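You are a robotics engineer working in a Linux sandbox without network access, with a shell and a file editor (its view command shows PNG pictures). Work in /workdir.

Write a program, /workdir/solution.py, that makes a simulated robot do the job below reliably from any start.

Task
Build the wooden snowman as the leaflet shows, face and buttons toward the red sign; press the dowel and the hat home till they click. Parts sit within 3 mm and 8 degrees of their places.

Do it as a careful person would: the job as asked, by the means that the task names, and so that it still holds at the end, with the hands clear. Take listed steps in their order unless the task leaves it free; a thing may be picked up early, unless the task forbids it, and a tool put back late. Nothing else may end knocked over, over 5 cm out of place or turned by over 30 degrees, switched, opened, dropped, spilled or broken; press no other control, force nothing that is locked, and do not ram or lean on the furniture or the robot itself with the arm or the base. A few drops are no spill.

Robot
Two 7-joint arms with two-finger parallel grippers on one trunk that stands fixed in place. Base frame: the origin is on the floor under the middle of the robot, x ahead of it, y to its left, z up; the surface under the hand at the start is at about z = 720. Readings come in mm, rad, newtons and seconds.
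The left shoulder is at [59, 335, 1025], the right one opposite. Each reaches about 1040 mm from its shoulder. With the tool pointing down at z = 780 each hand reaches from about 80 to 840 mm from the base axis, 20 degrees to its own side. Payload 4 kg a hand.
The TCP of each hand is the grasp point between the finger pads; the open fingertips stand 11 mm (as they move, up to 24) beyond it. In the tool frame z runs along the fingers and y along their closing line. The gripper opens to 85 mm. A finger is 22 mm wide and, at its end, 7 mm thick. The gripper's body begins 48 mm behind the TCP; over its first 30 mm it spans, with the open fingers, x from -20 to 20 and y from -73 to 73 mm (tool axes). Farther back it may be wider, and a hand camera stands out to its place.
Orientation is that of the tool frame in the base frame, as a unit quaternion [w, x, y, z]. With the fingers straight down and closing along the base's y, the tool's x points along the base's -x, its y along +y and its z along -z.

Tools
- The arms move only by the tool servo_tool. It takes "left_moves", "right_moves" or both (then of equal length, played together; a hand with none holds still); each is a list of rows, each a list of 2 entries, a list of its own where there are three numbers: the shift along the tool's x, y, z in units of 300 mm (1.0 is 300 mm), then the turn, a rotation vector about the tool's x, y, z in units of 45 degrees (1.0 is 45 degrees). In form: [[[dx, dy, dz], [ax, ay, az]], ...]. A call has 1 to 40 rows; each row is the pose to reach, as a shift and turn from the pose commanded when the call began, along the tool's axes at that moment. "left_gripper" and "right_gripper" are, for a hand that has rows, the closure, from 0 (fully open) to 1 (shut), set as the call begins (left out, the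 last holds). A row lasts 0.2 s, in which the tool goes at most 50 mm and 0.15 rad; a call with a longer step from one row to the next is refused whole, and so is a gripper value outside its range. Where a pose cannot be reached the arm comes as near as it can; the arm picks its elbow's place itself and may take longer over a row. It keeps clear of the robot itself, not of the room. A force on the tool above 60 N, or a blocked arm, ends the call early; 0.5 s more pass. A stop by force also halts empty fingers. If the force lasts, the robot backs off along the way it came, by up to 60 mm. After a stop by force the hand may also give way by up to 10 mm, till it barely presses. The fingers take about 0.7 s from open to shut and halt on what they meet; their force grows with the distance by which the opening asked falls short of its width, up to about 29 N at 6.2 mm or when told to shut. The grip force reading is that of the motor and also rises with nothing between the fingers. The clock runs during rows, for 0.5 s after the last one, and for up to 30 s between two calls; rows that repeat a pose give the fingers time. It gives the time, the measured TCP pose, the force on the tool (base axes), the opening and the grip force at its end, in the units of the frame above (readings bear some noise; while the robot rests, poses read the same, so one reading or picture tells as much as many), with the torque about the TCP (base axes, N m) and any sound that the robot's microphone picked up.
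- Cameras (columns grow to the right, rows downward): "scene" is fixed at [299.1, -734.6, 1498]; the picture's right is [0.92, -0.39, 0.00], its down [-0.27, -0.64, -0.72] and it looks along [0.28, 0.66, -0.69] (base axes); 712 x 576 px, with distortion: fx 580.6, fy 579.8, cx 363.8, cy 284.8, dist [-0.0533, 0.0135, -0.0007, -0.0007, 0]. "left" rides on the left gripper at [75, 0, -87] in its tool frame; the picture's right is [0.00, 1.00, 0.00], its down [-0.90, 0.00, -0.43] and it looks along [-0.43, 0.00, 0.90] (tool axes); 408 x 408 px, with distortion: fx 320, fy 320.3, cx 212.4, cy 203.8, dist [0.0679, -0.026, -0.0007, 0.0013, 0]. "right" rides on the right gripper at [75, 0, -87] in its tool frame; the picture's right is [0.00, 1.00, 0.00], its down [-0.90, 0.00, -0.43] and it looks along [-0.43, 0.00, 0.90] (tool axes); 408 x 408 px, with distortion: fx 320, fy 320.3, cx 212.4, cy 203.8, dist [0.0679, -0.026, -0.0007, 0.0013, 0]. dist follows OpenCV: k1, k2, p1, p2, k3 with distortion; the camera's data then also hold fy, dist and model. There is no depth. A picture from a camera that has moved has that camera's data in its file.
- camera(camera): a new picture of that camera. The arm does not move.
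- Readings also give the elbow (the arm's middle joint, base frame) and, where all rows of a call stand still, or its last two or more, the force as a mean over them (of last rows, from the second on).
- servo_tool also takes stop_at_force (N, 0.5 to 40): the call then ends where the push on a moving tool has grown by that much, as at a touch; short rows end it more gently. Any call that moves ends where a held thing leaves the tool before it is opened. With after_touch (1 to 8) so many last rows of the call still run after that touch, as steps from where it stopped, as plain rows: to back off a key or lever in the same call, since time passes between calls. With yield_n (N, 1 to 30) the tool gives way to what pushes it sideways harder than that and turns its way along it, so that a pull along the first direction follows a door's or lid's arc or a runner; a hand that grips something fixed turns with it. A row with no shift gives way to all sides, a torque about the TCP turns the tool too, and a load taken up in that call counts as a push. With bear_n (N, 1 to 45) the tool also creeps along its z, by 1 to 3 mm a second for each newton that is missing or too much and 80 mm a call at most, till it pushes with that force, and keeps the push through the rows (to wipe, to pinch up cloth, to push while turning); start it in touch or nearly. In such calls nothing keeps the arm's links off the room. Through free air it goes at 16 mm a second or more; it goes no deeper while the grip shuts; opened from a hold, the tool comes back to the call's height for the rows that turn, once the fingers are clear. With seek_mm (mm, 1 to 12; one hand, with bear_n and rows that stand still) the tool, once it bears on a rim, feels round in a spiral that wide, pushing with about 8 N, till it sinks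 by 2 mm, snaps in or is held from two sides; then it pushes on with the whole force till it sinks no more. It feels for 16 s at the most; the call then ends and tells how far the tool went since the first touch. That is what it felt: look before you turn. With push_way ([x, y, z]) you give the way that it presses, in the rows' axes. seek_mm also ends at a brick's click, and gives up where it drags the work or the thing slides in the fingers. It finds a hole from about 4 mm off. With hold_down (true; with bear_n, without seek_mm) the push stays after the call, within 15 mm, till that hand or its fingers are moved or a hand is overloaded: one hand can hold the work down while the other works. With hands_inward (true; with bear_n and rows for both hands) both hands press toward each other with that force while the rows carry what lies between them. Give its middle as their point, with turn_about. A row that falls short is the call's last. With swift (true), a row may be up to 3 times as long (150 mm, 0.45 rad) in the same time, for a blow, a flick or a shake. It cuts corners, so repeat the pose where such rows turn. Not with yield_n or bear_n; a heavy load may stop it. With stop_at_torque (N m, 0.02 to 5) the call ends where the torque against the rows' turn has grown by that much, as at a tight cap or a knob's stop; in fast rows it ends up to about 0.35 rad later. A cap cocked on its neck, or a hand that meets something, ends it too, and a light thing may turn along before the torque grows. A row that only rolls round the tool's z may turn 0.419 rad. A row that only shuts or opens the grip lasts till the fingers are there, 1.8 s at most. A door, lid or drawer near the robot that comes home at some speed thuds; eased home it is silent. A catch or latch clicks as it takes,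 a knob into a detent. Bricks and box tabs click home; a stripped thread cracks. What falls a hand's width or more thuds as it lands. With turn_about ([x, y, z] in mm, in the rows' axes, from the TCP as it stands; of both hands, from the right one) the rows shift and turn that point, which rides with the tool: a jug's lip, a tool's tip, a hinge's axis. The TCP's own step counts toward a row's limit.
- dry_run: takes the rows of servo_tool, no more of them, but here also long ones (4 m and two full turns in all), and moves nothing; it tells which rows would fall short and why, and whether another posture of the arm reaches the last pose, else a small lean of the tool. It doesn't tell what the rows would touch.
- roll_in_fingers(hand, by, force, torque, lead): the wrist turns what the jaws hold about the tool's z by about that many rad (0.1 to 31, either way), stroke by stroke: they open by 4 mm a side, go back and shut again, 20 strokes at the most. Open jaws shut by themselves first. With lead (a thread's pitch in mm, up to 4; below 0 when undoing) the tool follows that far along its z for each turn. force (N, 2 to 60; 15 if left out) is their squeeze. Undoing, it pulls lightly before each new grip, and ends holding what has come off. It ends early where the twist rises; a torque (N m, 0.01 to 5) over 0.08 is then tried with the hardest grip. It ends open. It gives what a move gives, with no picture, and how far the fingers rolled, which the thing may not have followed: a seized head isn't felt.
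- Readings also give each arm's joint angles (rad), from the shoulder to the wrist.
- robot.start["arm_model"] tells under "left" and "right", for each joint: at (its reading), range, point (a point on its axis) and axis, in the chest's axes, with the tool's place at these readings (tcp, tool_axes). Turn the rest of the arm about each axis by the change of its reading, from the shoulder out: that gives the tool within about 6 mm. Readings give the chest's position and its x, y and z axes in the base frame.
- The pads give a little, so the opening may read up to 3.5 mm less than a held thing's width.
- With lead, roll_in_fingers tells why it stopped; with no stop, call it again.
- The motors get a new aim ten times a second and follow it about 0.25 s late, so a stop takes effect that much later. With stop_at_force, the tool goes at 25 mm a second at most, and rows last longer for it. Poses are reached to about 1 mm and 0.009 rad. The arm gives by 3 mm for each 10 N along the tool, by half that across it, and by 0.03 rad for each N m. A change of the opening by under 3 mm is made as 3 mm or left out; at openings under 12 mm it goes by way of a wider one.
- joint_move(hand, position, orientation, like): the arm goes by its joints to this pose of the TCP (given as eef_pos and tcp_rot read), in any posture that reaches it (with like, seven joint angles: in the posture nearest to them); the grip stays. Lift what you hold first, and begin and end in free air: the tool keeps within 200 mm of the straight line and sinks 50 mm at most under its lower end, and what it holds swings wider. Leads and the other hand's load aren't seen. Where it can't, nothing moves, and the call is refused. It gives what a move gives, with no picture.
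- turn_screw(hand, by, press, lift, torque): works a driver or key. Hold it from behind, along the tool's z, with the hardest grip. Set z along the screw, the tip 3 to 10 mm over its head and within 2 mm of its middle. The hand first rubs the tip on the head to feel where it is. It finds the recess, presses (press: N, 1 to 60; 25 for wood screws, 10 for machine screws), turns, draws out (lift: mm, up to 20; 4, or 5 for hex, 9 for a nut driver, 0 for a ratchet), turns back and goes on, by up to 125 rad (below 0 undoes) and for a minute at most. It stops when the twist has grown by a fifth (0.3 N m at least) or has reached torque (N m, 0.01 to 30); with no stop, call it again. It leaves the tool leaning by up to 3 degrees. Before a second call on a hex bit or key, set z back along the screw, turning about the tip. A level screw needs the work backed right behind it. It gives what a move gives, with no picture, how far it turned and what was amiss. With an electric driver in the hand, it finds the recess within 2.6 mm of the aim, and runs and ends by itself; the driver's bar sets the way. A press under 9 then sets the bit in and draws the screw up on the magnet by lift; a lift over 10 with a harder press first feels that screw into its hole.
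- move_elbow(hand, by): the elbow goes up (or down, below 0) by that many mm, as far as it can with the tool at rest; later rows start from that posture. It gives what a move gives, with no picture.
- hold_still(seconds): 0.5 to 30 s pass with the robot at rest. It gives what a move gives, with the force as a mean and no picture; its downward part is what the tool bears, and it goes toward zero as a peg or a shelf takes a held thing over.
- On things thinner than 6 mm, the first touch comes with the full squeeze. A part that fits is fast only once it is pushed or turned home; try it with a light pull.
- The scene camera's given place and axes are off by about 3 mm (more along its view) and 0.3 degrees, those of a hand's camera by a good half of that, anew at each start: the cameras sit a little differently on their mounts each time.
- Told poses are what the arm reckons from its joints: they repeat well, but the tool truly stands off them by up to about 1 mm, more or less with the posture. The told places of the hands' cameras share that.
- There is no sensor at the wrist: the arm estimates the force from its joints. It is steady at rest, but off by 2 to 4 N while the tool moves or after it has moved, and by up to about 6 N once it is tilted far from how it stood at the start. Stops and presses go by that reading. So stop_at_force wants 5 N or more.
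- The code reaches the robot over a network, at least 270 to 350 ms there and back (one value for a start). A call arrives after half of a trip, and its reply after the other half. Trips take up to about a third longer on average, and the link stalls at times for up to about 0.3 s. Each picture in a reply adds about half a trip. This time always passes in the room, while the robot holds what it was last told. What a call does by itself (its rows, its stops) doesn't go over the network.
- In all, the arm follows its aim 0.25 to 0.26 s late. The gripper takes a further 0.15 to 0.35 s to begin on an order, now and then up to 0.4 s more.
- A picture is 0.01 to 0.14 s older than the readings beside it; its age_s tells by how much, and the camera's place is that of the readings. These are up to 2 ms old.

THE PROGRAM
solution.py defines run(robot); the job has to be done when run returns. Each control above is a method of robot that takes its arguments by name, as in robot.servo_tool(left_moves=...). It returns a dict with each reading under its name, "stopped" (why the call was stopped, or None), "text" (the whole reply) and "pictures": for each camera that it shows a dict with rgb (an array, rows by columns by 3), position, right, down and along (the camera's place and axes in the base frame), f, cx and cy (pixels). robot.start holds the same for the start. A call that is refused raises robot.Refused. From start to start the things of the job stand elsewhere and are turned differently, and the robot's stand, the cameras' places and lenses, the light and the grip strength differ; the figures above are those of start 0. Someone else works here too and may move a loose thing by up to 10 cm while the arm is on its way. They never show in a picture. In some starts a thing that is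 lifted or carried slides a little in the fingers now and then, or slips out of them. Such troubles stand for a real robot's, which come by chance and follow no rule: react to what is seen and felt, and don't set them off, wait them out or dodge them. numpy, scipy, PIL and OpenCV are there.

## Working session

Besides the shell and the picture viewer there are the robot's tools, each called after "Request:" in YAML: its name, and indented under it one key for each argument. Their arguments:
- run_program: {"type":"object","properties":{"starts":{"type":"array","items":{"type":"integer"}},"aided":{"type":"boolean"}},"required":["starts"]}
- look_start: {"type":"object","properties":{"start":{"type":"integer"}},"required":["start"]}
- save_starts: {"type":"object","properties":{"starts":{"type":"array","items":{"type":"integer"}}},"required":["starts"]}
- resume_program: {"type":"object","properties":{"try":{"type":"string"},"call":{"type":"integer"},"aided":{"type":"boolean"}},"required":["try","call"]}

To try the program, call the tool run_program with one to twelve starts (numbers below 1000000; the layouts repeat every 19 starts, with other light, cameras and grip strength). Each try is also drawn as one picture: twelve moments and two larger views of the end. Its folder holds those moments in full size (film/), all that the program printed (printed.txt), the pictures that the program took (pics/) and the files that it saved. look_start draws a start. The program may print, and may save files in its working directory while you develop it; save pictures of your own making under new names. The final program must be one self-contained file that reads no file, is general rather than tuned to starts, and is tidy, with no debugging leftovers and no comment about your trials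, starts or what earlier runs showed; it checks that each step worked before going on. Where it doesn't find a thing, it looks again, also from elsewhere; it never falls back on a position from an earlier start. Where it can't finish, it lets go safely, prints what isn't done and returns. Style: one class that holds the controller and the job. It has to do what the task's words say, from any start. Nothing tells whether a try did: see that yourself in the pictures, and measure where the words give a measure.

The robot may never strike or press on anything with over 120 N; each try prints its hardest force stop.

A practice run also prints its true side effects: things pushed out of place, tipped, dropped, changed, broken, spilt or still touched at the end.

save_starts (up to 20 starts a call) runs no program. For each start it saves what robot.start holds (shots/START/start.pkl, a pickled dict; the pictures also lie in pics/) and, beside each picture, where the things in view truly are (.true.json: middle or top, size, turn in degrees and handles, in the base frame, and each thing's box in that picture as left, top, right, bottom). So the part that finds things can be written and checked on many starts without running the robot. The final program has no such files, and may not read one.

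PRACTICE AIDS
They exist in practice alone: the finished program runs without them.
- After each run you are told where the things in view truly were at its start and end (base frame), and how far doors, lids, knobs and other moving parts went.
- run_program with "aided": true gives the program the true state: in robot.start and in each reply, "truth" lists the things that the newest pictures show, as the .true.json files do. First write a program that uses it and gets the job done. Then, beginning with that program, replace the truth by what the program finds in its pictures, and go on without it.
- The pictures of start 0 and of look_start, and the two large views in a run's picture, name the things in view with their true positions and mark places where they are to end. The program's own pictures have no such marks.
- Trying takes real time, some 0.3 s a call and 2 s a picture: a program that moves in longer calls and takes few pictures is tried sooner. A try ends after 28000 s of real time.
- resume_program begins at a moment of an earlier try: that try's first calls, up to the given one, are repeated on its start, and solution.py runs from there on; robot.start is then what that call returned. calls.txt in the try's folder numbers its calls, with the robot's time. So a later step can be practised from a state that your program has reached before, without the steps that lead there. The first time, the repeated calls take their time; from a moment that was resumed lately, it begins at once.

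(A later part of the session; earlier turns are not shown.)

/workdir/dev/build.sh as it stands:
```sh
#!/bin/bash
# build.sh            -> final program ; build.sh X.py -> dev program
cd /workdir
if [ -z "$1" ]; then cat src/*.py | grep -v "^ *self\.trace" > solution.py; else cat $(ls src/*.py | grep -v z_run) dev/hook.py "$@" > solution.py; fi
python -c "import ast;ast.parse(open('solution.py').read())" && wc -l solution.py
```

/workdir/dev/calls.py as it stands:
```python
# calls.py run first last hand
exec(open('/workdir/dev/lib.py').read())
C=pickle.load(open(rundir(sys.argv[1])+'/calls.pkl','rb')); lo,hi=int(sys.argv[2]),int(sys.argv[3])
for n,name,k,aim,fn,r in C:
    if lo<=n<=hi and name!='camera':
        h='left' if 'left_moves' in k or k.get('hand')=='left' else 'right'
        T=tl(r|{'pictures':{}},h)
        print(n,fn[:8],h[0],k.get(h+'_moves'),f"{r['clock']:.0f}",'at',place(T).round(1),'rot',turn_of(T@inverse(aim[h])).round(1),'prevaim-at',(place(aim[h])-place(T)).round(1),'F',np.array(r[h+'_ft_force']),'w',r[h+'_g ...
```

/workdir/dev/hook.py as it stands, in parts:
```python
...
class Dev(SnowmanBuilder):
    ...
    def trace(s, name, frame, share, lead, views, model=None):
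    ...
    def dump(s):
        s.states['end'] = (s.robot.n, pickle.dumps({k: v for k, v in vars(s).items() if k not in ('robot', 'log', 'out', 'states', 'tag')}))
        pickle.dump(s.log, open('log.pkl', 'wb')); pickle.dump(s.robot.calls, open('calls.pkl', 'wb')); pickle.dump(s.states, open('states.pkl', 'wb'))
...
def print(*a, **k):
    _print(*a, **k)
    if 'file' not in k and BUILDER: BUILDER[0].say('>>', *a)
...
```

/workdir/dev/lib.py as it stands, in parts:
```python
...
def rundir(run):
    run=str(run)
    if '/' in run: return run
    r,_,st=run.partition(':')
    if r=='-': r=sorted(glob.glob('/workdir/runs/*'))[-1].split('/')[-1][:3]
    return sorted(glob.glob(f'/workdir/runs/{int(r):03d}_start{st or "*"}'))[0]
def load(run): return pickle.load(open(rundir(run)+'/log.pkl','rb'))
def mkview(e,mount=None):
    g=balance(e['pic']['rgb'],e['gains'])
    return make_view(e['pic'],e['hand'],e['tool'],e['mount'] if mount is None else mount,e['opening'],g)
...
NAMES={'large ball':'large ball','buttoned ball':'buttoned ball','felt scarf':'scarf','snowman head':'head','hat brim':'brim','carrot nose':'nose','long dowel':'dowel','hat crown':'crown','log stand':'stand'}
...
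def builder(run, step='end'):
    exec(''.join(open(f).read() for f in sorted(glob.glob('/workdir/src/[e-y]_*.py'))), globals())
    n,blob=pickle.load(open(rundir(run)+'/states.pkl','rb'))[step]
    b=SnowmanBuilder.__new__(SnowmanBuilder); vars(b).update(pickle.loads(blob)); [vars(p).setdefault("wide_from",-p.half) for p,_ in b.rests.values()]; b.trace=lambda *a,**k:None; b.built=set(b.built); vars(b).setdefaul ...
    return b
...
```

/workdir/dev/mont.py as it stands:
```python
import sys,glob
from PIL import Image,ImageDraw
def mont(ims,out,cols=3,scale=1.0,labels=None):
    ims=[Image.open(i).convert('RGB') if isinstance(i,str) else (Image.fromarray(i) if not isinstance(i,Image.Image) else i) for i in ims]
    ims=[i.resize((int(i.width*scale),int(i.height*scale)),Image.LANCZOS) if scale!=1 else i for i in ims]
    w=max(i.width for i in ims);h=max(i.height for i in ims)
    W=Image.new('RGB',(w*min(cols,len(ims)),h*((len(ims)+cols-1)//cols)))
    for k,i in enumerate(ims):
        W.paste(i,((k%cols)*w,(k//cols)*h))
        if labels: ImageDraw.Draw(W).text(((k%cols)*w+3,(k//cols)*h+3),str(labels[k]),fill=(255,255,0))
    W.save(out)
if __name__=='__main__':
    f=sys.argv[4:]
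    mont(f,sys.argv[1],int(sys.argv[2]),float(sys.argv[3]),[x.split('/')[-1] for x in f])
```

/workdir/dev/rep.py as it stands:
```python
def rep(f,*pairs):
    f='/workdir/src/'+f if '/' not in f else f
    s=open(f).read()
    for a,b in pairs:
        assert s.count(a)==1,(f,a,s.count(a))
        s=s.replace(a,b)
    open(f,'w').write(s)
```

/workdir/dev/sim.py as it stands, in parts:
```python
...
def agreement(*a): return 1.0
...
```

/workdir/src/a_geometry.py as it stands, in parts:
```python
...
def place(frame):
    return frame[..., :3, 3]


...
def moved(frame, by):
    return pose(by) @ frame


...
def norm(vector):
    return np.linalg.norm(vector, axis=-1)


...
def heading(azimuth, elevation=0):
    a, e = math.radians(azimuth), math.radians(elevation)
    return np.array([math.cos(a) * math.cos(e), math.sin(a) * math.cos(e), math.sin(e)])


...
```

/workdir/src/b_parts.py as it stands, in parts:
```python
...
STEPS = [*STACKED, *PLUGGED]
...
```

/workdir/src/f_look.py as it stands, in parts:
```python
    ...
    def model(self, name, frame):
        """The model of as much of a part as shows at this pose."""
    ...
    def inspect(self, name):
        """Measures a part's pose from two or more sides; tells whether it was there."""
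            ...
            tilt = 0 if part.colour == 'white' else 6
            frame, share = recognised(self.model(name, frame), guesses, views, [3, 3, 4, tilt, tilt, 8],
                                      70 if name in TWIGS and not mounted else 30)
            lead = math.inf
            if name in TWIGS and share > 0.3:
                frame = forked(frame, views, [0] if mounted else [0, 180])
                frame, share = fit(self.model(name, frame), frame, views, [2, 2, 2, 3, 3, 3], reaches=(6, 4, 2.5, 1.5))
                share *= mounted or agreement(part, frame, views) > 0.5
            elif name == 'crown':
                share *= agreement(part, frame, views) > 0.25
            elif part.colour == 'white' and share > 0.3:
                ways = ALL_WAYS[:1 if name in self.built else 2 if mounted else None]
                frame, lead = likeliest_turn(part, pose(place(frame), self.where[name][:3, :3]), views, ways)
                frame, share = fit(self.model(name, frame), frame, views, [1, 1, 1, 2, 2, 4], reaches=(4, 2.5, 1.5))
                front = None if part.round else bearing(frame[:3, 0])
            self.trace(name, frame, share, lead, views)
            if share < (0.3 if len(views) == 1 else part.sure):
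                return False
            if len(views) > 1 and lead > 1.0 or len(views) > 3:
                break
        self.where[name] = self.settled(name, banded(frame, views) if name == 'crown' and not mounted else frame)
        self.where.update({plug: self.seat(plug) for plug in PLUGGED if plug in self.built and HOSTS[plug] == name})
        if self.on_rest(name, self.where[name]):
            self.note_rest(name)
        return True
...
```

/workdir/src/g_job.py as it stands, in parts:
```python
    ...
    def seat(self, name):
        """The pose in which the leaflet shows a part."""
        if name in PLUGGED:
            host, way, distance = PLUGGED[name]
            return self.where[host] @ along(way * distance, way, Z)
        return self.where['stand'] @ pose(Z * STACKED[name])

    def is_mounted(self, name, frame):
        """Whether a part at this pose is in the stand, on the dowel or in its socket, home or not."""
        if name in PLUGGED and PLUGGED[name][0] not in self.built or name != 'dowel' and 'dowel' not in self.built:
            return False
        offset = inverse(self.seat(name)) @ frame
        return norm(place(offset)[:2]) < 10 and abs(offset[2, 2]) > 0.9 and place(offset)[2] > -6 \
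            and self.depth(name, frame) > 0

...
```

```bash
cd /workdir && cat dev/t_load.py; for r in 46 47; do grep -h "see_load brim" runs/0${r}_start*/trace.txt | sed 's/  */ /g; s/\[ /[/g' | cut -c1-140; done
```

```text
# t_load.py name runs : replays see_load in the own hand's camera
exec(open('/workdir/dev/lib.py').read())
name=sys.argv[1]; out=[]
for d in [x for r in sys.argv[2:] for x in ([rundir(r)] if ':' in r else sorted(glob.glob(f'/workdir/runs/0{r}_*')))]:
    L=load(d); b=builder(d,'end')
    for e in L:
        h=e['hand']; l=e['held'][h]
        if not l or l['name']!=name or not e['fits'] or e['fits'][0][0]!=name: continue
        b.where=dict(e['where']); b.built=set(e['built']); b.held={h:Record(**l),OTHER[h]:None}; b.tool=lambda _:e['tool']; b.opening=lambda _:e['opening']
        s=b.see_load(h,mkview(e)); T=e['tool']@b.held[h].grip; old=e['fits'][0]
        t=[x for x in e['truth'] if NAMES.get(x['name'])==name]
        if not t: continue
        t=t[0]; tilt=lambda F:math.degrees(math.acos(min(1,abs(F[2,2]))))
        off=lambda F:place(F@pose((-4.5,-2.5,0)) if name=='scarf' else F)-t['centre']
        out.append((norm(off(T)[:2]),norm(off(old[1])[:2]),off(T)[2],off(old[1])[2],s,old[2]))
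        if max(out[-1][:2])>2.2 or t['tilt']>4: print(d[-2:],e['n'],e['tag'],'new',off(T).round(1),f's{s:.2f} tilt {tilt(T):.0f}','old',off(old[1]).round(1),f's{old[2]:.2f} tilt {tilt(old[1]):.0f}','true tilt',t['tilt'])
a=np.array(out); print(len(a),'median xy new/old, z new/old, share new/old',np.median(a,0).round(2),'min share',a[:,4:].min(0))
[251 525s] see_load brim r 1 [569.2 -64.2 921.2] az -0.3 tilt 0.8 share 0.79 lead 0.0 err [0.2 -0.2 0.2] yaw 179.7 truetilt 1
[269 571s] see_load brim r 1 [586.4 -87.9 921.1] az 119.4 tilt 0.8 share 0.80 lead 0.0 err [0.4 -0.9 1.1] yaw 179.4 truetilt 1
[308 662s] see_load brim r 1 [657.7 -89. 920.6] az 179.7 tilt 0.6 share 0.79 lead 0.0 err [-0.3 0. -0.4] yaw -178.3 truetilt 0
[273 574s] see_load brim r 1 [634.9 -140.5 920.7] az 89.3 tilt 1.0 share 0.78 lead 0.0 err [-0.1 -1.5 -0.3] yaw 179.3 truetilt 1
[285 601s] see_load brim r 1 [605.8 -41.5 920.5] az -150.1 tilt 1.1 share 0.84 lead 0.0 err [-0.2 -0.5 0.5] yaw 179.9 truetilt 0
[276 560s] see_load brim r 1 [608. 13.4 920.7] az 30.1 tilt 1.5 share 0.88 lead 0.0 err [-0. 0.4 -0.3] yaw -179.9 truetilt 0
[348 737s] see_load brim r 1 [618.5 -2.7 920.5] az -0.2 tilt 0.4 share 0.86 lead 0.0 err [-0.5 -0.7 -0.5] yaw -179.2 truetilt 0
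[278 570s] see_load brim r 1 [607.1 -88.7 921.2] az 59.5 tilt 1.0 share 0.83 lead 0.0 err [0.1 0.3 0.2] yaw 178.5 truetilt 1
[321 702s] see_load brim r 1 [618.8 -55.1 920.9] az 150.7 tilt 1.2 share 0.85 lead 0.0 err [-0.2 -0.1 -0.1] yaw 177.7 truetilt 1
[280 590s] see_load brim r 1 [620.9 -50.4 920.4] az 30.4 tilt 0.5 share 0.76 lead 0.0 err [-0.1 0.6 0.4] yaw -179.6 truetilt 0
[272 568s] see_load brim r 1 [607.6 -138.2 921.2] az 149.5 tilt 0.6 share 0.91 lead 0.0 err [-0.4 0.8 1.2] yaw -179.5 truetilt 0
[275 566s] see_load brim r 1 [632.6 -137.5 920.9] az -150.1 tilt 0.7 share 0.79 lead 0.0 err [-0.4 0.5 0.9] yaw 179.9 truetilt 0
[292 584s] see_load brim r 1 [655.2 -86.7 920.2] az 59.9 tilt 0.8 share 0.79 lead 0.0 err [-0.8 0.3 0.2] yaw -179.1 truetilt 0
[314 630s] see_load brim r 1 [619.2 -2.7 920.8] az 121.1 tilt 1.1 share 0.87 lead 0.0 err [0.2 -0.7 0.8] yaw -179.9 truetilt 0
[277 557s] see_load brim r 1 [583.2 -137.9 920.4] az -150.3 tilt 1.0 share 0.81 lead 0.0 err [0.2 0.1 0.4] yaw -179.3 truetilt 0
[297 595s] see_load brim r 1 [568.8 -54.1 922.7] az 148.8 tilt 0.7 share 0.91 lead 0.0 err [-2.2 -1.1 -2.3] yaw 175.8 truetilt 2
[309 610s] see_load brim r 1 [570.1 -66.4 920.3] az 149.1 tilt 0.9 share 0.89 lead 0.0 err [-1.9 -1.4 -1.7] yaw 176.1 truetilt 1
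[321 626s] see_load brim r 1 [570.3 -65.7 920.3] az 149.1 tilt 0.2 share 0.88 lead 0.0 err [-1.7 -0.7 -0.7] yaw 176.1 truetilt 0
[276 524s] see_load brim r 1 [655.3 -91.1 921.4] az 149.9 tilt 0.9 share 0.78 lead 0.0 err [-0.7 -0.1 0.4] yaw -177.1 truetilt 0
[279 580s] see_load brim r 1 [570.1 -66.8 920.9] az 150.2 tilt 0.9 share 0.82 lead 0.0 err [-0.9 0.2 -0.1] yaw -177.8 truetilt 1
[274 554s] see_load brim r 1 [595.4 -87.7 921.1] az -90.3 tilt 0.7 share 0.88 lead 0.0 err [-0.6 0.3 1.1] yaw -179.3 truetilt 0
[420 840s] see_load brim r 1 [618. -51.5 920.2] az -29.5 tilt 0.6 share 0.82 lead 0.0 err [0. 0.5 0.2] yaw 173.5 truetilt 0
[358 711s] see_load brim r 1 [569.5 -90.2 901.7] az -179.8 tilt 0.3 share 0.76 lead 0.0 err [0.5 -0.2 -0.3] yaw 176.2 truetilt 0
[372 790s] see_load brim r 1 [570.5 -6.2 925.7] az -0.5 tilt 0.7 share 0.82 lead 0.0 err [-1.5 -0.2 -2.3] yaw -175.5 truetilt 0
[385 808s] see_load brim r 1 [569.9 -5.2 920.7] az -0.4 tilt 0.6 share 0.81 lead 0.0 err [-1.1 -0.2 -1.3] yaw -175.4 truetilt 1
[398 826s] see_load brim r 1 [569.2 -5.4 920.5] az -0.5 tilt 0.1 share 0.82 lead 0.0 err [-1.8 -0.4 -1.5] yaw -175.5 truetilt 0
[283 577s] see_load brim r 1 [617.7 -103.3 921.2] az 89.1 tilt 0.5 share 0.89 lead 0.0 err [0.7 -0.3 0.2] yaw -179.9 truetilt 0
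```

```bash
cd /workdir && python dev/calls.py 47:68 188 195 | cut -c1-150;  python dev/calls.py 47:68 209 215 | cut -c1-150; python - <<'E'
import pickle,glob
for d in sorted(glob.glob('/workdir/runs/04[67]_*')):
    C=pickle.load(open(d+'/calls.pkl','rb'))
    out=[]
    for n,name,kw,aim,fn,r in C:
        for h in ('left','right'):
            if fn=='grip' and kw.get(h+'_gripper',1)<0.9: out.append(f"{85*(1-kw[h+'_gripper']):.1f}>{r[h+'_gripper_width']:.1f}/{r[h+'_finger_force']:.0f}")
    print(d[-2:],out)
E
```

```text
189 take l 5 381 at [472.6 292.9 759.5] rot [-0.   0.1  0.1] prevaim-at [ 2.6  2.7 40.6] F [-2.   0.2  1.2] w 56.1 0.2
190 push l 2 382 at [472.7 293.4 754.1] rot [-0.   0.1  0.1] prevaim-at [-0.  -0.   5.1] F [-1.4 -0.5  3.2] w 56.1 0.0
191 push l 2 383 at [472.1 293.  750.6] rot [-0.   0.1  0.1] prevaim-at [0.3 0.6 3.6] F [-0.1 -1.1  1.2] w 56.1 0.0
192 grip l 2 385 at [472.9 292.4 750.9] rot [ 0.  -0.   0.1] prevaim-at [-0.8  0.8 -0.8] F [-2.1 -0.4  2.1] w 30.7 19.2
193 draw_bac l 2 387 at [471.9 293.2 749.9] rot [-0.  -0.1  0.1] prevaim-at [ 0.2 -0.   0.2] F [-1.5 -2.3 -0.6] w 56.4 0.1
194 draw_bac l 5 388 at [475.  295.1 795.5] rot [-0.  -0.1  0.1] prevaim-at [ -2.9  -1.9 -45.4] F [-0.5 -2.1  1.3] w 56.4 0.1
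195 <genexpr r 14 393 at [ 542.4 -105.8  851.2] rot [ -9.  -32.2  92.4] prevaim-at [-112.4 -324.2  148.8] F [-0.9 -2.1 -1.8] w 85.1 0.0
210 take l 5 421 at [473.4 295.1 758.5] rot [-0.   0.1 -0.1] prevaim-at [ 0.3 -0.  40.9] F [-0.3  1.1  1.5] w 56.4 0.1
211 push l 2 422 at [474.1 295.1 753.6] rot [-0.   0.1 -0. ] prevaim-at [-0.4 -0.2  4.8] F [-0.7 -0.2  0.1] w 56.4 0.0
212 push l 2 423 at [473.8 294.6 748.8] rot [-0.   0.1 -0.1] prevaim-at [0.2 0.2 4.6] F [-0.1 -0.7  1.4] w 56.4 0.0
213 grip l 2 425 at [473.8 294.6 749.6] rot [ 0.1  0.1 -0. ] prevaim-at [ 0.   0.1 -0.7] F [-0.3 -0.7  2.6] w 36.0 2.1
214 carry l 4 427 at [473.6 295.  773.9] rot [-0. -0. -0.] prevaim-at [  0.2  -0.3 -25. ] F [-1.6 -1.  -0.3] w 36.0 1.2
215 <genexpr l 21 432 at [576.   42.7 888.7] rot [  -0.2   -0.1 -164.8] prevaim-at [-102.2  252.  -114.8] F [-1.5 -1.4  0.4] w 36.0 1.6
39 ['35.5>36.3/2', '35.5>36.3/2']
40 ['35.5>36.0/1']
41 ['35.5>36.0/2']
42 ['35.5>35.9/1']
43 ['35.5>36.1/2']
44 ['35.5>36.0/1']
45 ['35.5>35.7/1']
46 ['35.5>35.6/1']
47 ['35.5>36.0/2']
48 ['35.5>34.0/2']
49 []
50 ['35.5>35.7/1']
51 ['35.5>36.0/2']
52 ['35.5>36.0/2', '35.5>36.0/1', '19.5>24.0/2', '19.5>20.0/1']
53 ['35.5>35.9/3', '19.5>19.9/2', '19.5>19.9/1']
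54 ['35.5>36.5/2', '35.5>36.5/1']
55 ['35.5>33.9/3', '35.5>34.8/5']
56 ['35.5>35.9/2']
57 ['35.5>34.9/3', '19.5>17.3/31']
65 ['35.5>36.0/2']
66 ['35.5>35.9/2']
68 ['35.5>30.7/19', '35.5>36.0/2']
72 ['35.5>36.0/2']
73 ['35.5>36.1/2']
```

```bash
cd /workdir && cat dev/t_insp.py dev/t_insp2.py; sed -n 70,120p dev/lib.py
```

```text
# t_insp.py names runs... : replays logged inspections with the present code
exec(open('/workdir/dev/lib.py').read())
import re
names=sys.argv[1].split(',')
for d in [x for r in sys.argv[2:] for x in ([rundir(r)] if ':' in r else sorted(glob.glob(f'/workdir/runs/0{r}_*')))]:
    L=load(d); txt=open(d+'/trace.txt').read(); b=builder(d,'end')
    nv={int(m.group(1)):int(m.group(2)) for m in re.finditer(r'\[(\d+) \d+s\] inspect [a-z ]+ [lr] (\d) ',txt)}
    for i,e in enumerate(L):
        if nv.get(e['n'])!=1 or not any(n in e['fits'][0][0] for n in names): continue
        seq=[e]
        while i+len(seq)<len(L) and nv.get(L[i+len(seq)]['n'])==len(seq)+1: seq.append(L[i+len(seq)])
        name=e['fits'][0][0]; b.where=dict(e['where']); b.built=set(e['built']); V=iter([mkview(x) for x in seq]); b.look=lambda *a,**k: next(V)
        got=[]; b.trace=lambda n,f,s,l,v: got.append((f,s,agreement(PARTS[n],f,v)))
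        t=time.time()
        try: ok=b.inspect(name)
        except StopIteration: ok='more'
        T,s,ag=got[-1]
        if ok is True: T=b.where[name]
        tn={v:k for k,v in NAMES.items()}.get(name,'twig arm')
        tt=sorted([x for x in seq[-1]['truth'] if x['name']==tn],key=lambda x:norm(np.array(x['centre'])-place(T)))
        old=seq[-1]['fits'][0]
        err=f"err {norm(place(T)-tt[0]['centre']):.1f} old {norm(place(old[1])-tt[0]['centre']):.1f} yaw {wrapped(bearing(T[:3,2])-tt[0]['yaw']):.0f} tilt {math.degrees(math.acos(min(1,abs(T[2,0])))):.0f}/{tt[0]['tilt']}" if tt else ''
        print(d[-11:],seq[-1]['n'],name,'M' if T[2,3]>790 else '',ok,f"s {s:.2f} old {old[2]:.2f} ag {ag:.2f}",err,f'{time.time()-t:.1f}s',flush=True)
# t_insp2.py name cond runs... : replays logged inspections, compact stats
exec(open('/workdir/dev/lib.py').read())
import re
name=sys.argv[1]; cond=sys.argv[2]; out=[]
for d in [x for r in sys.argv[3:] for x in ([rundir(r)] if ':' in r else sorted(glob.glob(f'/workdir/runs/0{r}_*')))]:
    L=load(d); txt=open(d+'/trace.txt').read(); b=builder(d,'end')
    nv={int(m.group(1)):int(m.group(2)) for m in re.finditer(r'\[(\d+) \d+s\] inspect [a-z ]+ [lr] (\d) ',txt)}
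    for i,e in enumerate(L):
        if nv.get(e['n'])!=1 or e['fits'][0][0]!=name or not eval(cond): continue
        seq=[e]
        while i+len(seq)<len(L) and nv.get(L[i+len(seq)]['n'])==len(seq)+1: seq.append(L[i+len(seq)])
        b.where=dict(e['where']); b.built=set(e['built']); V=iter([mkview(x) for x in seq]); b.look=lambda *a,**k: next(V)
        got=[]; b.trace=lambda n,f,s,l,v: got.append((f,s,agreement(PARTS[n],f,v)))
        try: ok=b.inspect(name)
        except StopIteration: ok='more'
        T,s,ag=got[-1]
        if ok is True: T=b.where[name]
        tn={v:k for k,v in NAMES.items()}.get(name,'twig arm')
        tt=sorted([x for y in seq for x in y['truth'] if x['name']==tn],key=lambda x:norm(np.array(x['centre'])-place(T)))
        old=seq[-1]['fits'][0]
        if not tt: print(d[-11:],seq[-1]['n'],ok,f's {s:.2f} ag {ag:.2f} no truth'); continue
        t=tt[0]; ye=wrapped(bearing(T[:3,0])+90-t['yaw']); yo=wrapped(bearing(old[1][:3,0])+90-t['yaw'])
        out.append((d[-2:],seq[-1]['n'],ok,T[2,3]>790,s,old[2],ag,norm(place(T)-t['centre']),norm(place(old[1])-t['centre']),ye,yo,math.degrees(math.acos(min(1,T[2,2])))))
if name=='scarf':
    a=np.array([o[9:11] for o in out]); print('yaw sd new/old',a.std(0),'max',abs(a).max(0)); print(a[:,0].round(1)); print('share min',min(o[4] for o in out))
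else:
    for o in out: print(*[f'{x:.2f}' if isinstance(x,float) else x for x in o[:9]+o[11:]])
    def put(hand, T, j):
        b.aim[hand]=T; b.readings[hand+'_eef_pos']=place(T); b.readings[hand+'_tcp_rot']=np.roll(Rotation.from_matrix(T[:3,:3]).as_quat(),1); b.readings[hand+'_joint angles']=j
    def servo(hand, path, opening=None, **k):
        j=followed(b.arms[hand], b.joints(hand), path)
        if verbose: print('   servo',hand,len(path),opening,place(path[-1]).round(), 'FAIL' if j is None else f'clear {b.clearance(hand,j,opening).min():.1f}')
        if j is None: return False
        put(hand,path[-1],j[-1])
        if opening is not None: b.readings[hand+'_gripper_width']=opening
        return True
    def swing(hand,goal,posture):
        if verbose: print('   swing',hand,place(goal).round())
        put(hand,goal,posture); return True
    b.servo=servo; b.swing_over=swing; b.prodded=getattr(b,'prodded',set()); b.trace_push=b.trace_plan=b.trace
    return b
```

```bash
cd /workdir && cat > dev/t_false.py <<'E'
# t_false.py out runs... : share and agreement of true fits and of parts that are not there
exec(open('/workdir/dev/lib.py').read())
import re
rows=[]
rng=np.random.default_rng(0)
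def trial(b,e,seq,name,frame,built,kind,tag):
    b.where=dict(e['where']); b.where[name]=frame; b.built=set(built); V=iter([mkview(x) for x in seq]); b.look=lambda *a,**k: next(V)
    got=[]; b.trace=lambda n,f,s,l,v: got.append((f,s,agreement(b.model(n,f),f,v),len(v)))
    try: ok=b.inspect(name)
    except StopIteration: ok='more'
    T,s,ag,k=got[-1]
    tn={v:k for k,v in NAMES.items()}.get(name,'twig arm')
    errs=[norm(np.array(x['centre'])-place(T)) for y in seq for x in y['truth'] if x['name']==tn]
    rows.append((tag,seq[-1]['n'],name,kind,T[2,3]>760 and b.is_mounted(name,T),ok,s,ag,k,min(errs,default=999)))
for d in [x for r in sys.argv[2:] for x in ([rundir(r)] if ':' in r else sorted(glob.glob(f'/workdir/runs/0{r}_*')))]:
    L=load(d); txt=open(d+'/trace.txt').read(); b=builder(d,'end')
    nv={int(m.group(1)):int(m.group(2)) for m in re.finditer(r'\[(\d+) \d+s\] inspect [a-z ]+ [lr] (\d) ',txt)}
    for i,e in enumerate(L):
        if nv.get(e['n'])!=1: continue
        seq=[e]
        while i+len(seq)<len(L) and nv.get(L[i+len(seq)]['n'])==len(seq)+1: seq.append(L[i+len(seq)])
        name=e['fits'][0][0]; frame=e['where'][name]; tag=d.split('/')[-1]
        trial(b,e,seq,name,frame,e['built'],'true',tag)
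        b.where=dict(e['where']); b.built=set(e['built'])
        if name not in e['built'] and len(seq)>1:
            k=STEPS.index(name)
            if b.is_mounted(name,frame):
                if k+1<len(STEPS):
                    b.built.add(name); nxt=STEPS[k+1]
                    trial(b,e,seq,nxt,b.seat(nxt),set(b.built),'seat',tag)
            else:
                trial(b,e,seq,name,moved(frame,heading(rng.uniform(0,360))*65),e['built'],'gone',tag)
    pickle.dump(rows,open(sys.argv[1],'wb'))
E
(OMP_NUM_THREADS=1 timeout 560 python dev/t_false.py /tmp/f46.pkl 46 > /tmp/f46.log 2>&1 &) ; OMP_NUM_THREADS=1 timeout 560 python dev/t_false.py /tmp/f47.pkl 47; sleep 5; cat /tmp/f46.log
cat > dev/t_false_sum.py <<'E'
import pickle,sys,numpy as np,collections
R=[r for f in sys.argv[1:] for r in pickle.load(open(f,'rb'))]
print(len(R), len({r[0] for r in R}))
G=collections.defaultdict(list)
for r in R: G[(r[2],bool(r[4]),r[9]<8)].append(r)
for k in sorted(G):
    g=[r for r in G[k] if r[8]>1]
    if not g: print(k,len(G[k]),'all rejected at first view'); continue
    s=np.array([r[6] for r in g]); a=np.array([r[7] for r in g])
    print(k,len(G[k]),len(g),'accepted',sum(r[5] is not False for r in g),'share',np.percentile(s,[0,5,50,100]).round(2),'agree',np.percentile(a,[0,5,50,100]).round(2))
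for r in R:
    if r[9]>=8 and r[5] is not False and r[8]>1 or r[9]<8 and r[5] is False and r[3]=='true': print(*[f'{x:.2f}' if isinstance(x,float) else x for x in r])
E
python dev/t_false_sum.py /tmp/f46.pkl /tmp/f47.pkl
```

```text
1599 24
('brim', False, np.False_) 25 1 accepted 0 share [0.38 0.38 0.38 0.38] agree [-0.04 -0.04 -0.04 -0.04]
('brim', False, np.True_) 24 24 accepted 24 share [0.79 0.83 0.86 0.9 ] agree [0.81 0.88 0.92 0.93]
('brim', True, np.False_) 23 23 accepted 1 share [0.3  0.32 0.39 0.51] agree [-0.05 -0.03 -0.01  0.06]
('brim', True, np.True_) 23 23 accepted 23 share [0.6  0.61 0.85 0.97] agree [0.25 0.64 0.68 0.82]
('buttoned ball', False, np.False_) 27 7 accepted 0 share [0.2  0.2  0.34 0.41] agree [-0.04 -0.04  0.    0.25]
('buttoned ball', False, np.True_) 26 26 accepted 26 share [0.8  0.83 0.94 0.99] agree [0.84 0.85 0.89 0.92]
('buttoned ball', True, np.False_) 30 24 accepted 0 share [0.28 0.29 0.34 0.45] agree [-0.22 -0.21 -0.18 -0.01]
('buttoned ball', True, np.True_) 91 91 accepted 91 share [0.66 0.77 0.91 0.97] agree [0.14 0.34 0.5  0.59]
('crown', False, np.False_) 27 all rejected at first view
('crown', False, np.True_) 25 25 accepted 25 share [0.7  0.7  0.86 0.92] agree [0.8  0.84 0.9  0.93]
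('crown', True, np.False_) 28 all rejected at first view
('crown', True, np.True_) 61 61 accepted 61 share [0.73 0.76 0.88 0.96] agree [0.28 0.47 0.74 0.86]
('dowel', False, np.False_) 25 14 accepted 0 share [0.26 0.27 0.4  0.45] agree [-0.06 -0.06  0.02  0.08]
('dowel', False, np.True_) 25 25 accepted 25 share [0.91 0.91 0.95 0.99] agree [0.28 0.29 0.39 0.69]
('dowel', True, np.False_) 1 1 accepted 0 share [0.46 0.46 0.46 0.46] agree [0.11 0.11 0.11 0.11]
('dowel', True, np.True_) 47 47 accepted 47 share [0.92 0.93 0.96 0.99] agree [0.13 0.24 0.46 0.63]
('head', False, np.False_) 32 8 accepted 0 share [0.21 0.22 0.27 0.37] agree [-0.09 -0.06  0.    0.02]
('head', False, np.True_) 29 29 accepted 29 share [0.75 0.85 0.92 0.98] agree [0.8  0.82 0.9  0.94]
('head', True, np.False_) 25 5 accepted 0 share [0.21 0.22 0.3  0.32] agree [-0.06 -0.05  0.01  0.05]
('head', True, np.True_) 65 65 accepted 65 share [0.61 0.8  0.86 0.94] agree [0.03 0.14 0.52 0.7 ]
('large ball', False, np.False_) 30 11 accepted 0 share [0.22 0.22 0.26 0.3 ] agree [-0.17 -0.13 -0.05  0.  ]
('large ball', False, np.True_) 29 29 accepted 29 share [0.76 0.84 0.97 1.  ] agree [0.69 0.73 0.91 0.95]
('large ball', True, np.False_) 52 47 accepted 0 share [0.31 0.33 0.41 0.48] agree [-0.05 -0.03  0.01  0.04]
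('large ball', True, np.True_) 24 24 accepted 24 share [0.65 0.74 0.92 0.96] agree [0.49 0.69 0.75 0.91]
('left twig', False, np.False_) 28 3 accepted 0 share [0.   0.02 0.22 0.46] agree [0.   0.03 0.32 0.54]
('left twig', False, np.True_) 26 26 accepted 26 share [0.76 0.79 0.85 0.92] agree [0.87 0.88 0.9  0.92]
('left twig', True, np.False_) 48 43 accepted 0 share [0.29 0.32 0.43 0.66] agree [-0.07 -0.04  0.1   0.36]
('left twig', True, np.True_) 96 83 accepted 83 share [0.77 0.82 0.92 0.97] agree [0.48 0.64 0.8  0.87]
('nose', False, np.False_) 49 5 accepted 0 share [0.   0.   0.29 0.47] agree [0.   0.01 0.04 0.38]
('nose', False, np.True_) 48 48 accepted 48 share [0.89 0.95 0.99 1.  ] agree [0.82 0.83 0.86 0.94]
('nose', True, np.False_) 30 28 accepted 0 share [0.18 0.28 0.41 0.54] agree [-0.  0.  0.  0.]
('nose', True, np.True_) 81 81 accepted 81 share [0.76 0.86 0.97 1.  ] agree [0.83 0.83 0.89 0.94]
('right twig', False, np.False_) 44 16 accepted 0 share [0.   0.   0.43 0.61] agree [0.   0.1  0.5  0.72]
('right twig', False, np.True_) 37 37 accepted 36 share [0.65 0.77 0.84 0.92] agree [0.6  0.63 0.9  0.93]
('right twig', True, np.False_) 32 30 accepted 0 share [0.23 0.27 0.4  0.49] agree [-0.19 -0.14  0.05  0.37]
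('right twig', True, np.True_) 114 108 accepted 108 share [0.72 0.76 0.91 1.  ] agree [0.   0.57 0.77 0.9 ]
('scarf', False, np.False_) 31 all rejected at first view
('scarf', False, np.True_) 31 31 accepted 31 share [0.73 0.78 0.93 0.99] agree [0.9  0.9  0.92 0.95]
('scarf', True, np.False_) 25 all rejected at first view
('scarf', True, np.True_) 85 85 accepted 85 share [0.75 0.82 0.91 1.  ] agree [0.77 0.85 0.89 0.93]
046_start40 255 brim seat True True 0.51 -0.01 2 268.82
```

```bash
cd /workdir && python - <<'E'
import pickle,numpy as np,collections
R=[r for f in ('/tmp/f46.pkl','/tmp/f47.pkl') for r in pickle.load(open(f,'rb'))]
for w in (0.3,0.5):
    print(w)
    for name in sorted({r[2] for r in R}):
        T=sorted(r[6]+w*r[7] for r in R if r[2]==name and r[8]>1 and r[9]<8); F=sorted(r[6]+w*r[7] for r in R if r[2]==name and r[8]>1 and r[9]>=8)
        print('  ',name,'true',np.round(T[:4],2),'false',np.round(F[-4:],2))
for r in R:
    if 'twig' in r[2] and r[8]>1 and (r[9]>=8 and r[6]>0.5 or r[9]<8 and r[6]<0.75): print(*[f'{x:.2f}' if isinstance(x,float) else x for x in r])
print('first view rejections of true things')
for r in R:
    if r[3]=='true' and r[8]==1: print(*[f'{x:.2f}' if isinstance(x,float) else x for x in r])
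E
```

```text
0.3
   brim true [0.79 0.85 0.85 0.88] false [0.47 0.47 0.49 0.51]
   buttoned ball true [0.81 0.84 0.85 0.89] false [0.38 0.4  0.41 0.41]
   crown true [0.94 0.95 0.96 0.97] false []
   dowel true [0.97 0.99 1.   1.01] false [0.42 0.45 0.46 0.49]
   head true [0.65 0.85 0.86 0.87] false [0.32 0.32 0.34 0.37]
   large ball true [0.89 0.99 1.04 1.07] false [0.47 0.47 0.47 0.48]
   left twig true [0.96 0.97 1.   1.01] false [0.61 0.62 0.66 0.74]
   nose true [1.01 1.1  1.1  1.11] false [0.51 0.52 0.54 0.58]
   right twig true [0.85 0.92 0.92 0.92] false [0.63 0.77 0.79 0.83]
   scarf true [1.   1.01 1.01 1.02] false []
0.5
   brim true [0.91 0.98 1.01 1.01] false [0.46 0.46 0.49 0.51]
   buttoned ball true [0.91 0.92 0.93 0.95] false [0.37 0.38 0.41 0.46]
   crown true [1.04 1.07 1.09 1.1 ] false []
   dowel true [1.   1.02 1.05 1.07] false [0.43 0.46 0.48 0.51]
   head true [0.67 0.87 0.88 0.89] false [0.31 0.32 0.33 0.37]
   large ball true [1.05 1.18 1.19 1.22] false [0.47 0.47 0.47 0.48]
   left twig true [1.05 1.09 1.15 1.16] false [0.65 0.66 0.73 0.81]
   nose true [1.18 1.26 1.27 1.28] false [0.51 0.52 0.54 0.65]
   right twig true [0.92 0.95 0.99 1.  ] false [0.75 0.87 0.92 0.97]
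   scarf true [1.17 1.18 1.2  1.2 ] false []
046_start44 446 left twig seat True False 0.55 0.10 2 343.75
046_start44 518 right twig gone False False 0.65 0.68 2 7.14
046_start44 577 right twig true True True 0.72 0.68 2 1.15
046_start44 651 right twig true True True 0.73 0.64 2 2.20
046_start47 708 right twig gone False False 0.61 0.53 2 16.53
047_start52 465 left twig seat True False 0.51 -0.04 2 345.43
047_start52 541 right twig gone False False 0.61 0.72 2 10.25
047_start55 630 right twig true True True 0.74 0.79 2 1.79
047_start56 602 left twig seat True False 0.63 0.36 2 349.32
047_start57 450 left twig seat True False 0.53 0.13 2 349.07
047_start57 522 right twig gone False True 0.70 0.74 2 4.80
047_start65 427 left twig seat True False 0.56 0.18 2 346.00
047_start68 520 left twig seat True False 0.66 0.00 2 348.16
047_start68 595 right twig gone False False 0.59 0.66 2 24.89
first view rejections of true things
046_start45 140 buttoned ball true False False 0.20 0.00 1 73.52
046_start45 144 buttoned ball true True False 0.27 -0.22 1 292.69
046_start45 260 head true True False 0.29 -0.02 1 175.88
046_start46 455 left twig true False False 0.00 0.38 1 180.29
046_start47 97 large ball true False False 0.22 0.10 1 27.60
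046_start47 632 right twig true False False 0.00 0.50 1 99.35
047_start52 337 crown true True False 0.00 0.13 1 276.21
047_start56 420 crown true False False 0 0.00 1 59.72
047_start56 426 crown true True False 0.00 0.00 1 194.31
047_start56 443 crown true True False 0.00 0.04 1 194.70
047_start56 449 crown true True False 0.00 -0.00 1 192.35
047_start68 381 crown true False False 0 -0.00 1 81.52
047_start68 387 crown true True False 0.00 -0.03 1 408.98
```

```bash
cd /workdir && python - <<'E'
exec(open('/workdir/dev/rep.py').read())
rep('f_look.py',
('''            elif name == 'crown':
                share *= agreement(part, frame, views) > 0.25
''',''),
('''            self.trace(name, frame, share, lead, views)
''','''            share -= 0.5 * max(0, 0.3 - agreement(self.model(name, frame), frame, views))
            self.trace(name, frame, share, lead, views)
'''))
E
(OMP_NUM_THREADS=1 timeout 560 python dev/t_false.py /tmp/f46.pkl 46 > /tmp/f46.log 2>&1 &) ; OMP_NUM_THREADS=1 timeout 560 python dev/t_false.py /tmp/f47.pkl 47; sleep 15; cat /tmp/f46.log; python dev/t_false_sum.py /tmp/f46.pkl /tmp/f47.pkl | cut -c1-150
```

```text
1599 24
('brim', False, np.False_) 24 all rejected at first view
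('brim', False, np.True_) 24 24 accepted 24 share [0.79 0.83 0.86 0.9 ] agree [0.81 0.88 0.92 0.93]
('brim', True, np.False_) 24 11 accepted 0 share [0.15 0.17 0.26 0.36] agree [-0.05 -0.04 -0.    0.06]
('brim', True, np.True_) 23 23 accepted 23 share [0.6  0.61 0.85 0.94] agree [0.25 0.64 0.68 0.82]
('buttoned ball', False, np.False_) 27 2 accepted 0 share [0.26 0.26 0.28 0.31] agree [0.   0.01 0.12 0.25]
('buttoned ball', False, np.True_) 26 26 accepted 26 share [0.8  0.83 0.94 0.99] agree [0.84 0.85 0.89 0.92]
('buttoned ball', True, np.False_) 30 all rejected at first view
('buttoned ball', True, np.True_) 91 91 accepted 91 share [0.66 0.77 0.91 0.97] agree [0.14 0.34 0.5  0.59]
('crown', False, np.False_) 27 all rejected at first view
('crown', False, np.True_) 25 25 accepted 25 share [0.7  0.7  0.86 0.92] agree [0.8  0.84 0.9  0.93]
('crown', True, np.False_) 28 27 accepted 0 share [0.18 0.2  0.33 0.45] agree [-0.11 -0.09 -0.    0.09]
('crown', True, np.True_) 61 61 accepted 61 share [0.73 0.76 0.88 0.96] agree [0.28 0.47 0.74 0.86]
('dowel', False, np.False_) 25 4 accepted 0 share [0.12 0.13 0.27 0.33] agree [-0.06 -0.05  0.02  0.08]
('dowel', False, np.True_) 25 25 accepted 25 share [0.9  0.91 0.95 0.99] agree [0.28 0.29 0.39 0.69]
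('dowel', True, np.False_) 1 all rejected at first view
('dowel', True, np.True_) 47 47 accepted 47 share [0.85 0.92 0.96 0.99] agree [0.13 0.24 0.46 0.63]
('head', False, np.False_) 32 all rejected at first view
('head', False, np.True_) 29 29 accepted 29 share [0.75 0.85 0.92 0.98] agree [0.8  0.82 0.9  0.94]
('head', True, np.False_) 25 all rejected at first view
('head', True, np.True_) 65 65 accepted 65 share [0.52 0.74 0.86 0.94] agree [0.03 0.14 0.52 0.7 ]
('large ball', False, np.False_) 30 all rejected at first view
('large ball', False, np.True_) 29 29 accepted 29 share [0.76 0.84 0.97 1.  ] agree [0.69 0.73 0.91 0.95]
('large ball', True, np.False_) 52 15 accepted 0 share [0.17 0.23 0.29 0.33] agree [-0.05 -0.04  0.01  0.02]
('large ball', True, np.True_) 24 24 accepted 24 share [0.65 0.74 0.92 0.96] agree [0.49 0.69 0.75 0.91]
('left twig', False, np.False_) 28 3 accepted 0 share [0.   0.01 0.07 0.46] agree [0.   0.03 0.32 0.54]
('left twig', False, np.True_) 26 26 accepted 26 share [0.76 0.79 0.85 0.92] agree [0.87 0.88 0.9  0.92]
('left twig', True, np.False_) 48 40 accepted 0 share [0.15 0.18 0.33 0.63] agree [-0.06 -0.02  0.12  0.36]
('left twig', True, np.True_) 96 83 accepted 83 share [0.77 0.82 0.92 0.97] agree [0.48 0.64 0.8  0.87]
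('nose', False, np.False_) 49 5 accepted 0 share [-0.13 -0.13  0.23  0.47] agree [0.   0.01 0.04 0.38]
('nose', False, np.True_) 48 48 accepted 48 share [0.89 0.95 0.99 1.  ] agree [0.82 0.83 0.86 0.94]
('nose', True, np.False_) 30 14 accepted 0 share [0.16 0.2  0.3  0.39] agree [0. 0. 0. 0.]
('nose', True, np.True_) 81 81 accepted 81 share [0.76 0.86 0.97 1.  ] agree [0.83 0.83 0.89 0.94]
('right twig', False, np.False_) 41 13 accepted 0 share [-0.15 -0.07  0.4   0.61] agree [0.   0.16 0.52 0.72]
('right twig', False, np.True_) 37 37 accepted 36 share [0.65 0.77 0.84 0.92] agree [0.6  0.63 0.9  0.93]
('right twig', True, np.False_) 35 18 accepted 0 share [0.05 0.14 0.33 0.49] agree [-0.12 -0.07  0.14  0.37]
('right twig', True, np.True_) 114 108 accepted 108 share [0.72 0.76 0.91 1.  ] agree [0.   0.57 0.77 0.9 ]
('scarf', False, np.False_) 31 all rejected at first view
('scarf', False, np.True_) 31 31 accepted 31 share [0.73 0.78 0.93 0.99] agree [0.9  0.9  0.92 0.95]
('scarf', True, np.False_) 25 all rejected at first view
('scarf', True, np.True_) 85 85 accepted 85 share [0.75 0.82 0.91 1.  ] agree [0.77 0.85 0.89 0.93]
```

```bash
cd /workdir && awk 'length>120 {print FILENAME":"FNR": "$0}' src/*.py; dev/build.sh; python -m pyflakes solution.py 2>&1 | head; python - <<'E'
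import ast,re,collections
s=open('/workdir/solution.py').read(); t=ast.parse(s)
words=collections.Counter(re.findall(r'[A-Za-z_][A-Za-z_0-9]*',s))
for n in ast.walk(t):
    if isinstance(n,ast.FunctionDef):
        if words[n.name]<2: print('unused',n.name)
        stores={x.id for x in ast.walk(n) if isinstance(x,ast.Name) and isinstance(x.ctx,ast.Store)}|{a.arg for a in n.args.args}
        loads={x.id for x in ast.walk(n) if isinstance(x,ast.Name) and isinstance(x.ctx,ast.Load)}
        u=stores-loads-{'_','self'}
        if u: print(n.name,'unused vars',u)
for n in t.body:
    if isinstance(n,ast.Assign):
        for x in ast.walk(n):
            if isinstance(x,ast.Name) and isinstance(x.ctx,ast.Store) and words[x.id]<2: print('unused const',x.id)
print([n.name for n in ast.walk(t) if isinstance(n,ast.FunctionDef) and not ast.get_docstring(n)])
E
```

```text
src/c_vision.py:250:     rows, columns = np.nonzero((stands_out >= cv2.dilate(stands_out, np.ones((spacing, spacing)))) & (stands_out > 0.04))
src/c_vision.py:293:             scores += sample(evidence, project(view, points)).mean(-1) * ramp(facing, 0.12, 0.45) * min(spot.radius, 3.5)
src/c_vision.py:304:     frames = (axes[:, None] @ np.array([turn(Z * yaw) for yaw in range(0, 360, 360 if part.round else 4)])).reshape(-1, 4, 4)
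src/c_vision.py:337:     across = [np.eye(3) - np.outer(way, way) for way in (unit(p - place(view.camera)) for p, view in zip(points, views))]
src/c_vision.py:367:             gaps = misses(f, pose(place(middle) + values[6:9], stand[:3, :3])) - np.where(f.is_mark, values[10], values[9])
src/e_motion.py:78:             gap = np.minimum(gap, np.hypot(np.maximum(-ahead, 0), np.maximum(np.maximum(abs(aside) - 230, up - 330), 0)))
src/f_look.py:62:                 taken = any(norm((place(frame) - place(self.where[other]))[:2]) < 18 for other in loose if other in self.where)
src/f_look.py:120:             choices = [(viewpoint(top, distance + more, tool(top, azimuth, 25, roll + aside)[:3, :3], 0), more + abs(aside))
src/f_look.py:149:         return bool(height) and abs(frame[2, 3] - BOARD - height) < 3 and frame[2, 3] - underside(PARTS[name], frame) < 11
src/g_job.py:39:         """The tool poses, in a part's frame, that take it as deep as the fingertips may go where it lies; their costs."""
src/g_job.py:127:                     best = Record(cost=totals.min(), hand=hand, grip=inverse(tools[usable[totals.argmin()]]), target=target)
src/g_job.py:149:         seen, share = recognised(self.model(name, frame), [frame], [view], [2, 2, 0.2, 0, 0, 0 if part.round else 1], 20)
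src/g_job.py:371:         span, now = ((back - place(frame)) @ way + PARTS['nose'].half for frame in (self.seat('nose'), self.where['nose']))
1929 solution.py
python3.13: No module named pyflakes
unused __init__
['pose', 'turn_of', 'place', 'inverse', 'moved', 'raised', 'turned', 'norm', 'unit', 'wrapped', 'bearing', 'heading', 'arm_of', 'jacobian', 'rod', 'box', 'dot', 'bore', 'ball', 'twig', 'scarf', 'solids_of', 'project', 'rays', 'sample', 'finger_solids', 'make_view', 'ramp', 'nudged', 'run', 'lying', 'by_corner', 'green', 'residuals', '__init__', 'tool', 'joints', 'opening', 'force', 'picture', 'hand_balls', 'move', 'set_opening', 'note_rest', 'under_head', 'on_rest', 'way_in', 'draw_back', 'build', 'residuals', 'miss', 'aim', 'is_free', 'at', 'reached', 'advance', 'advance']
```

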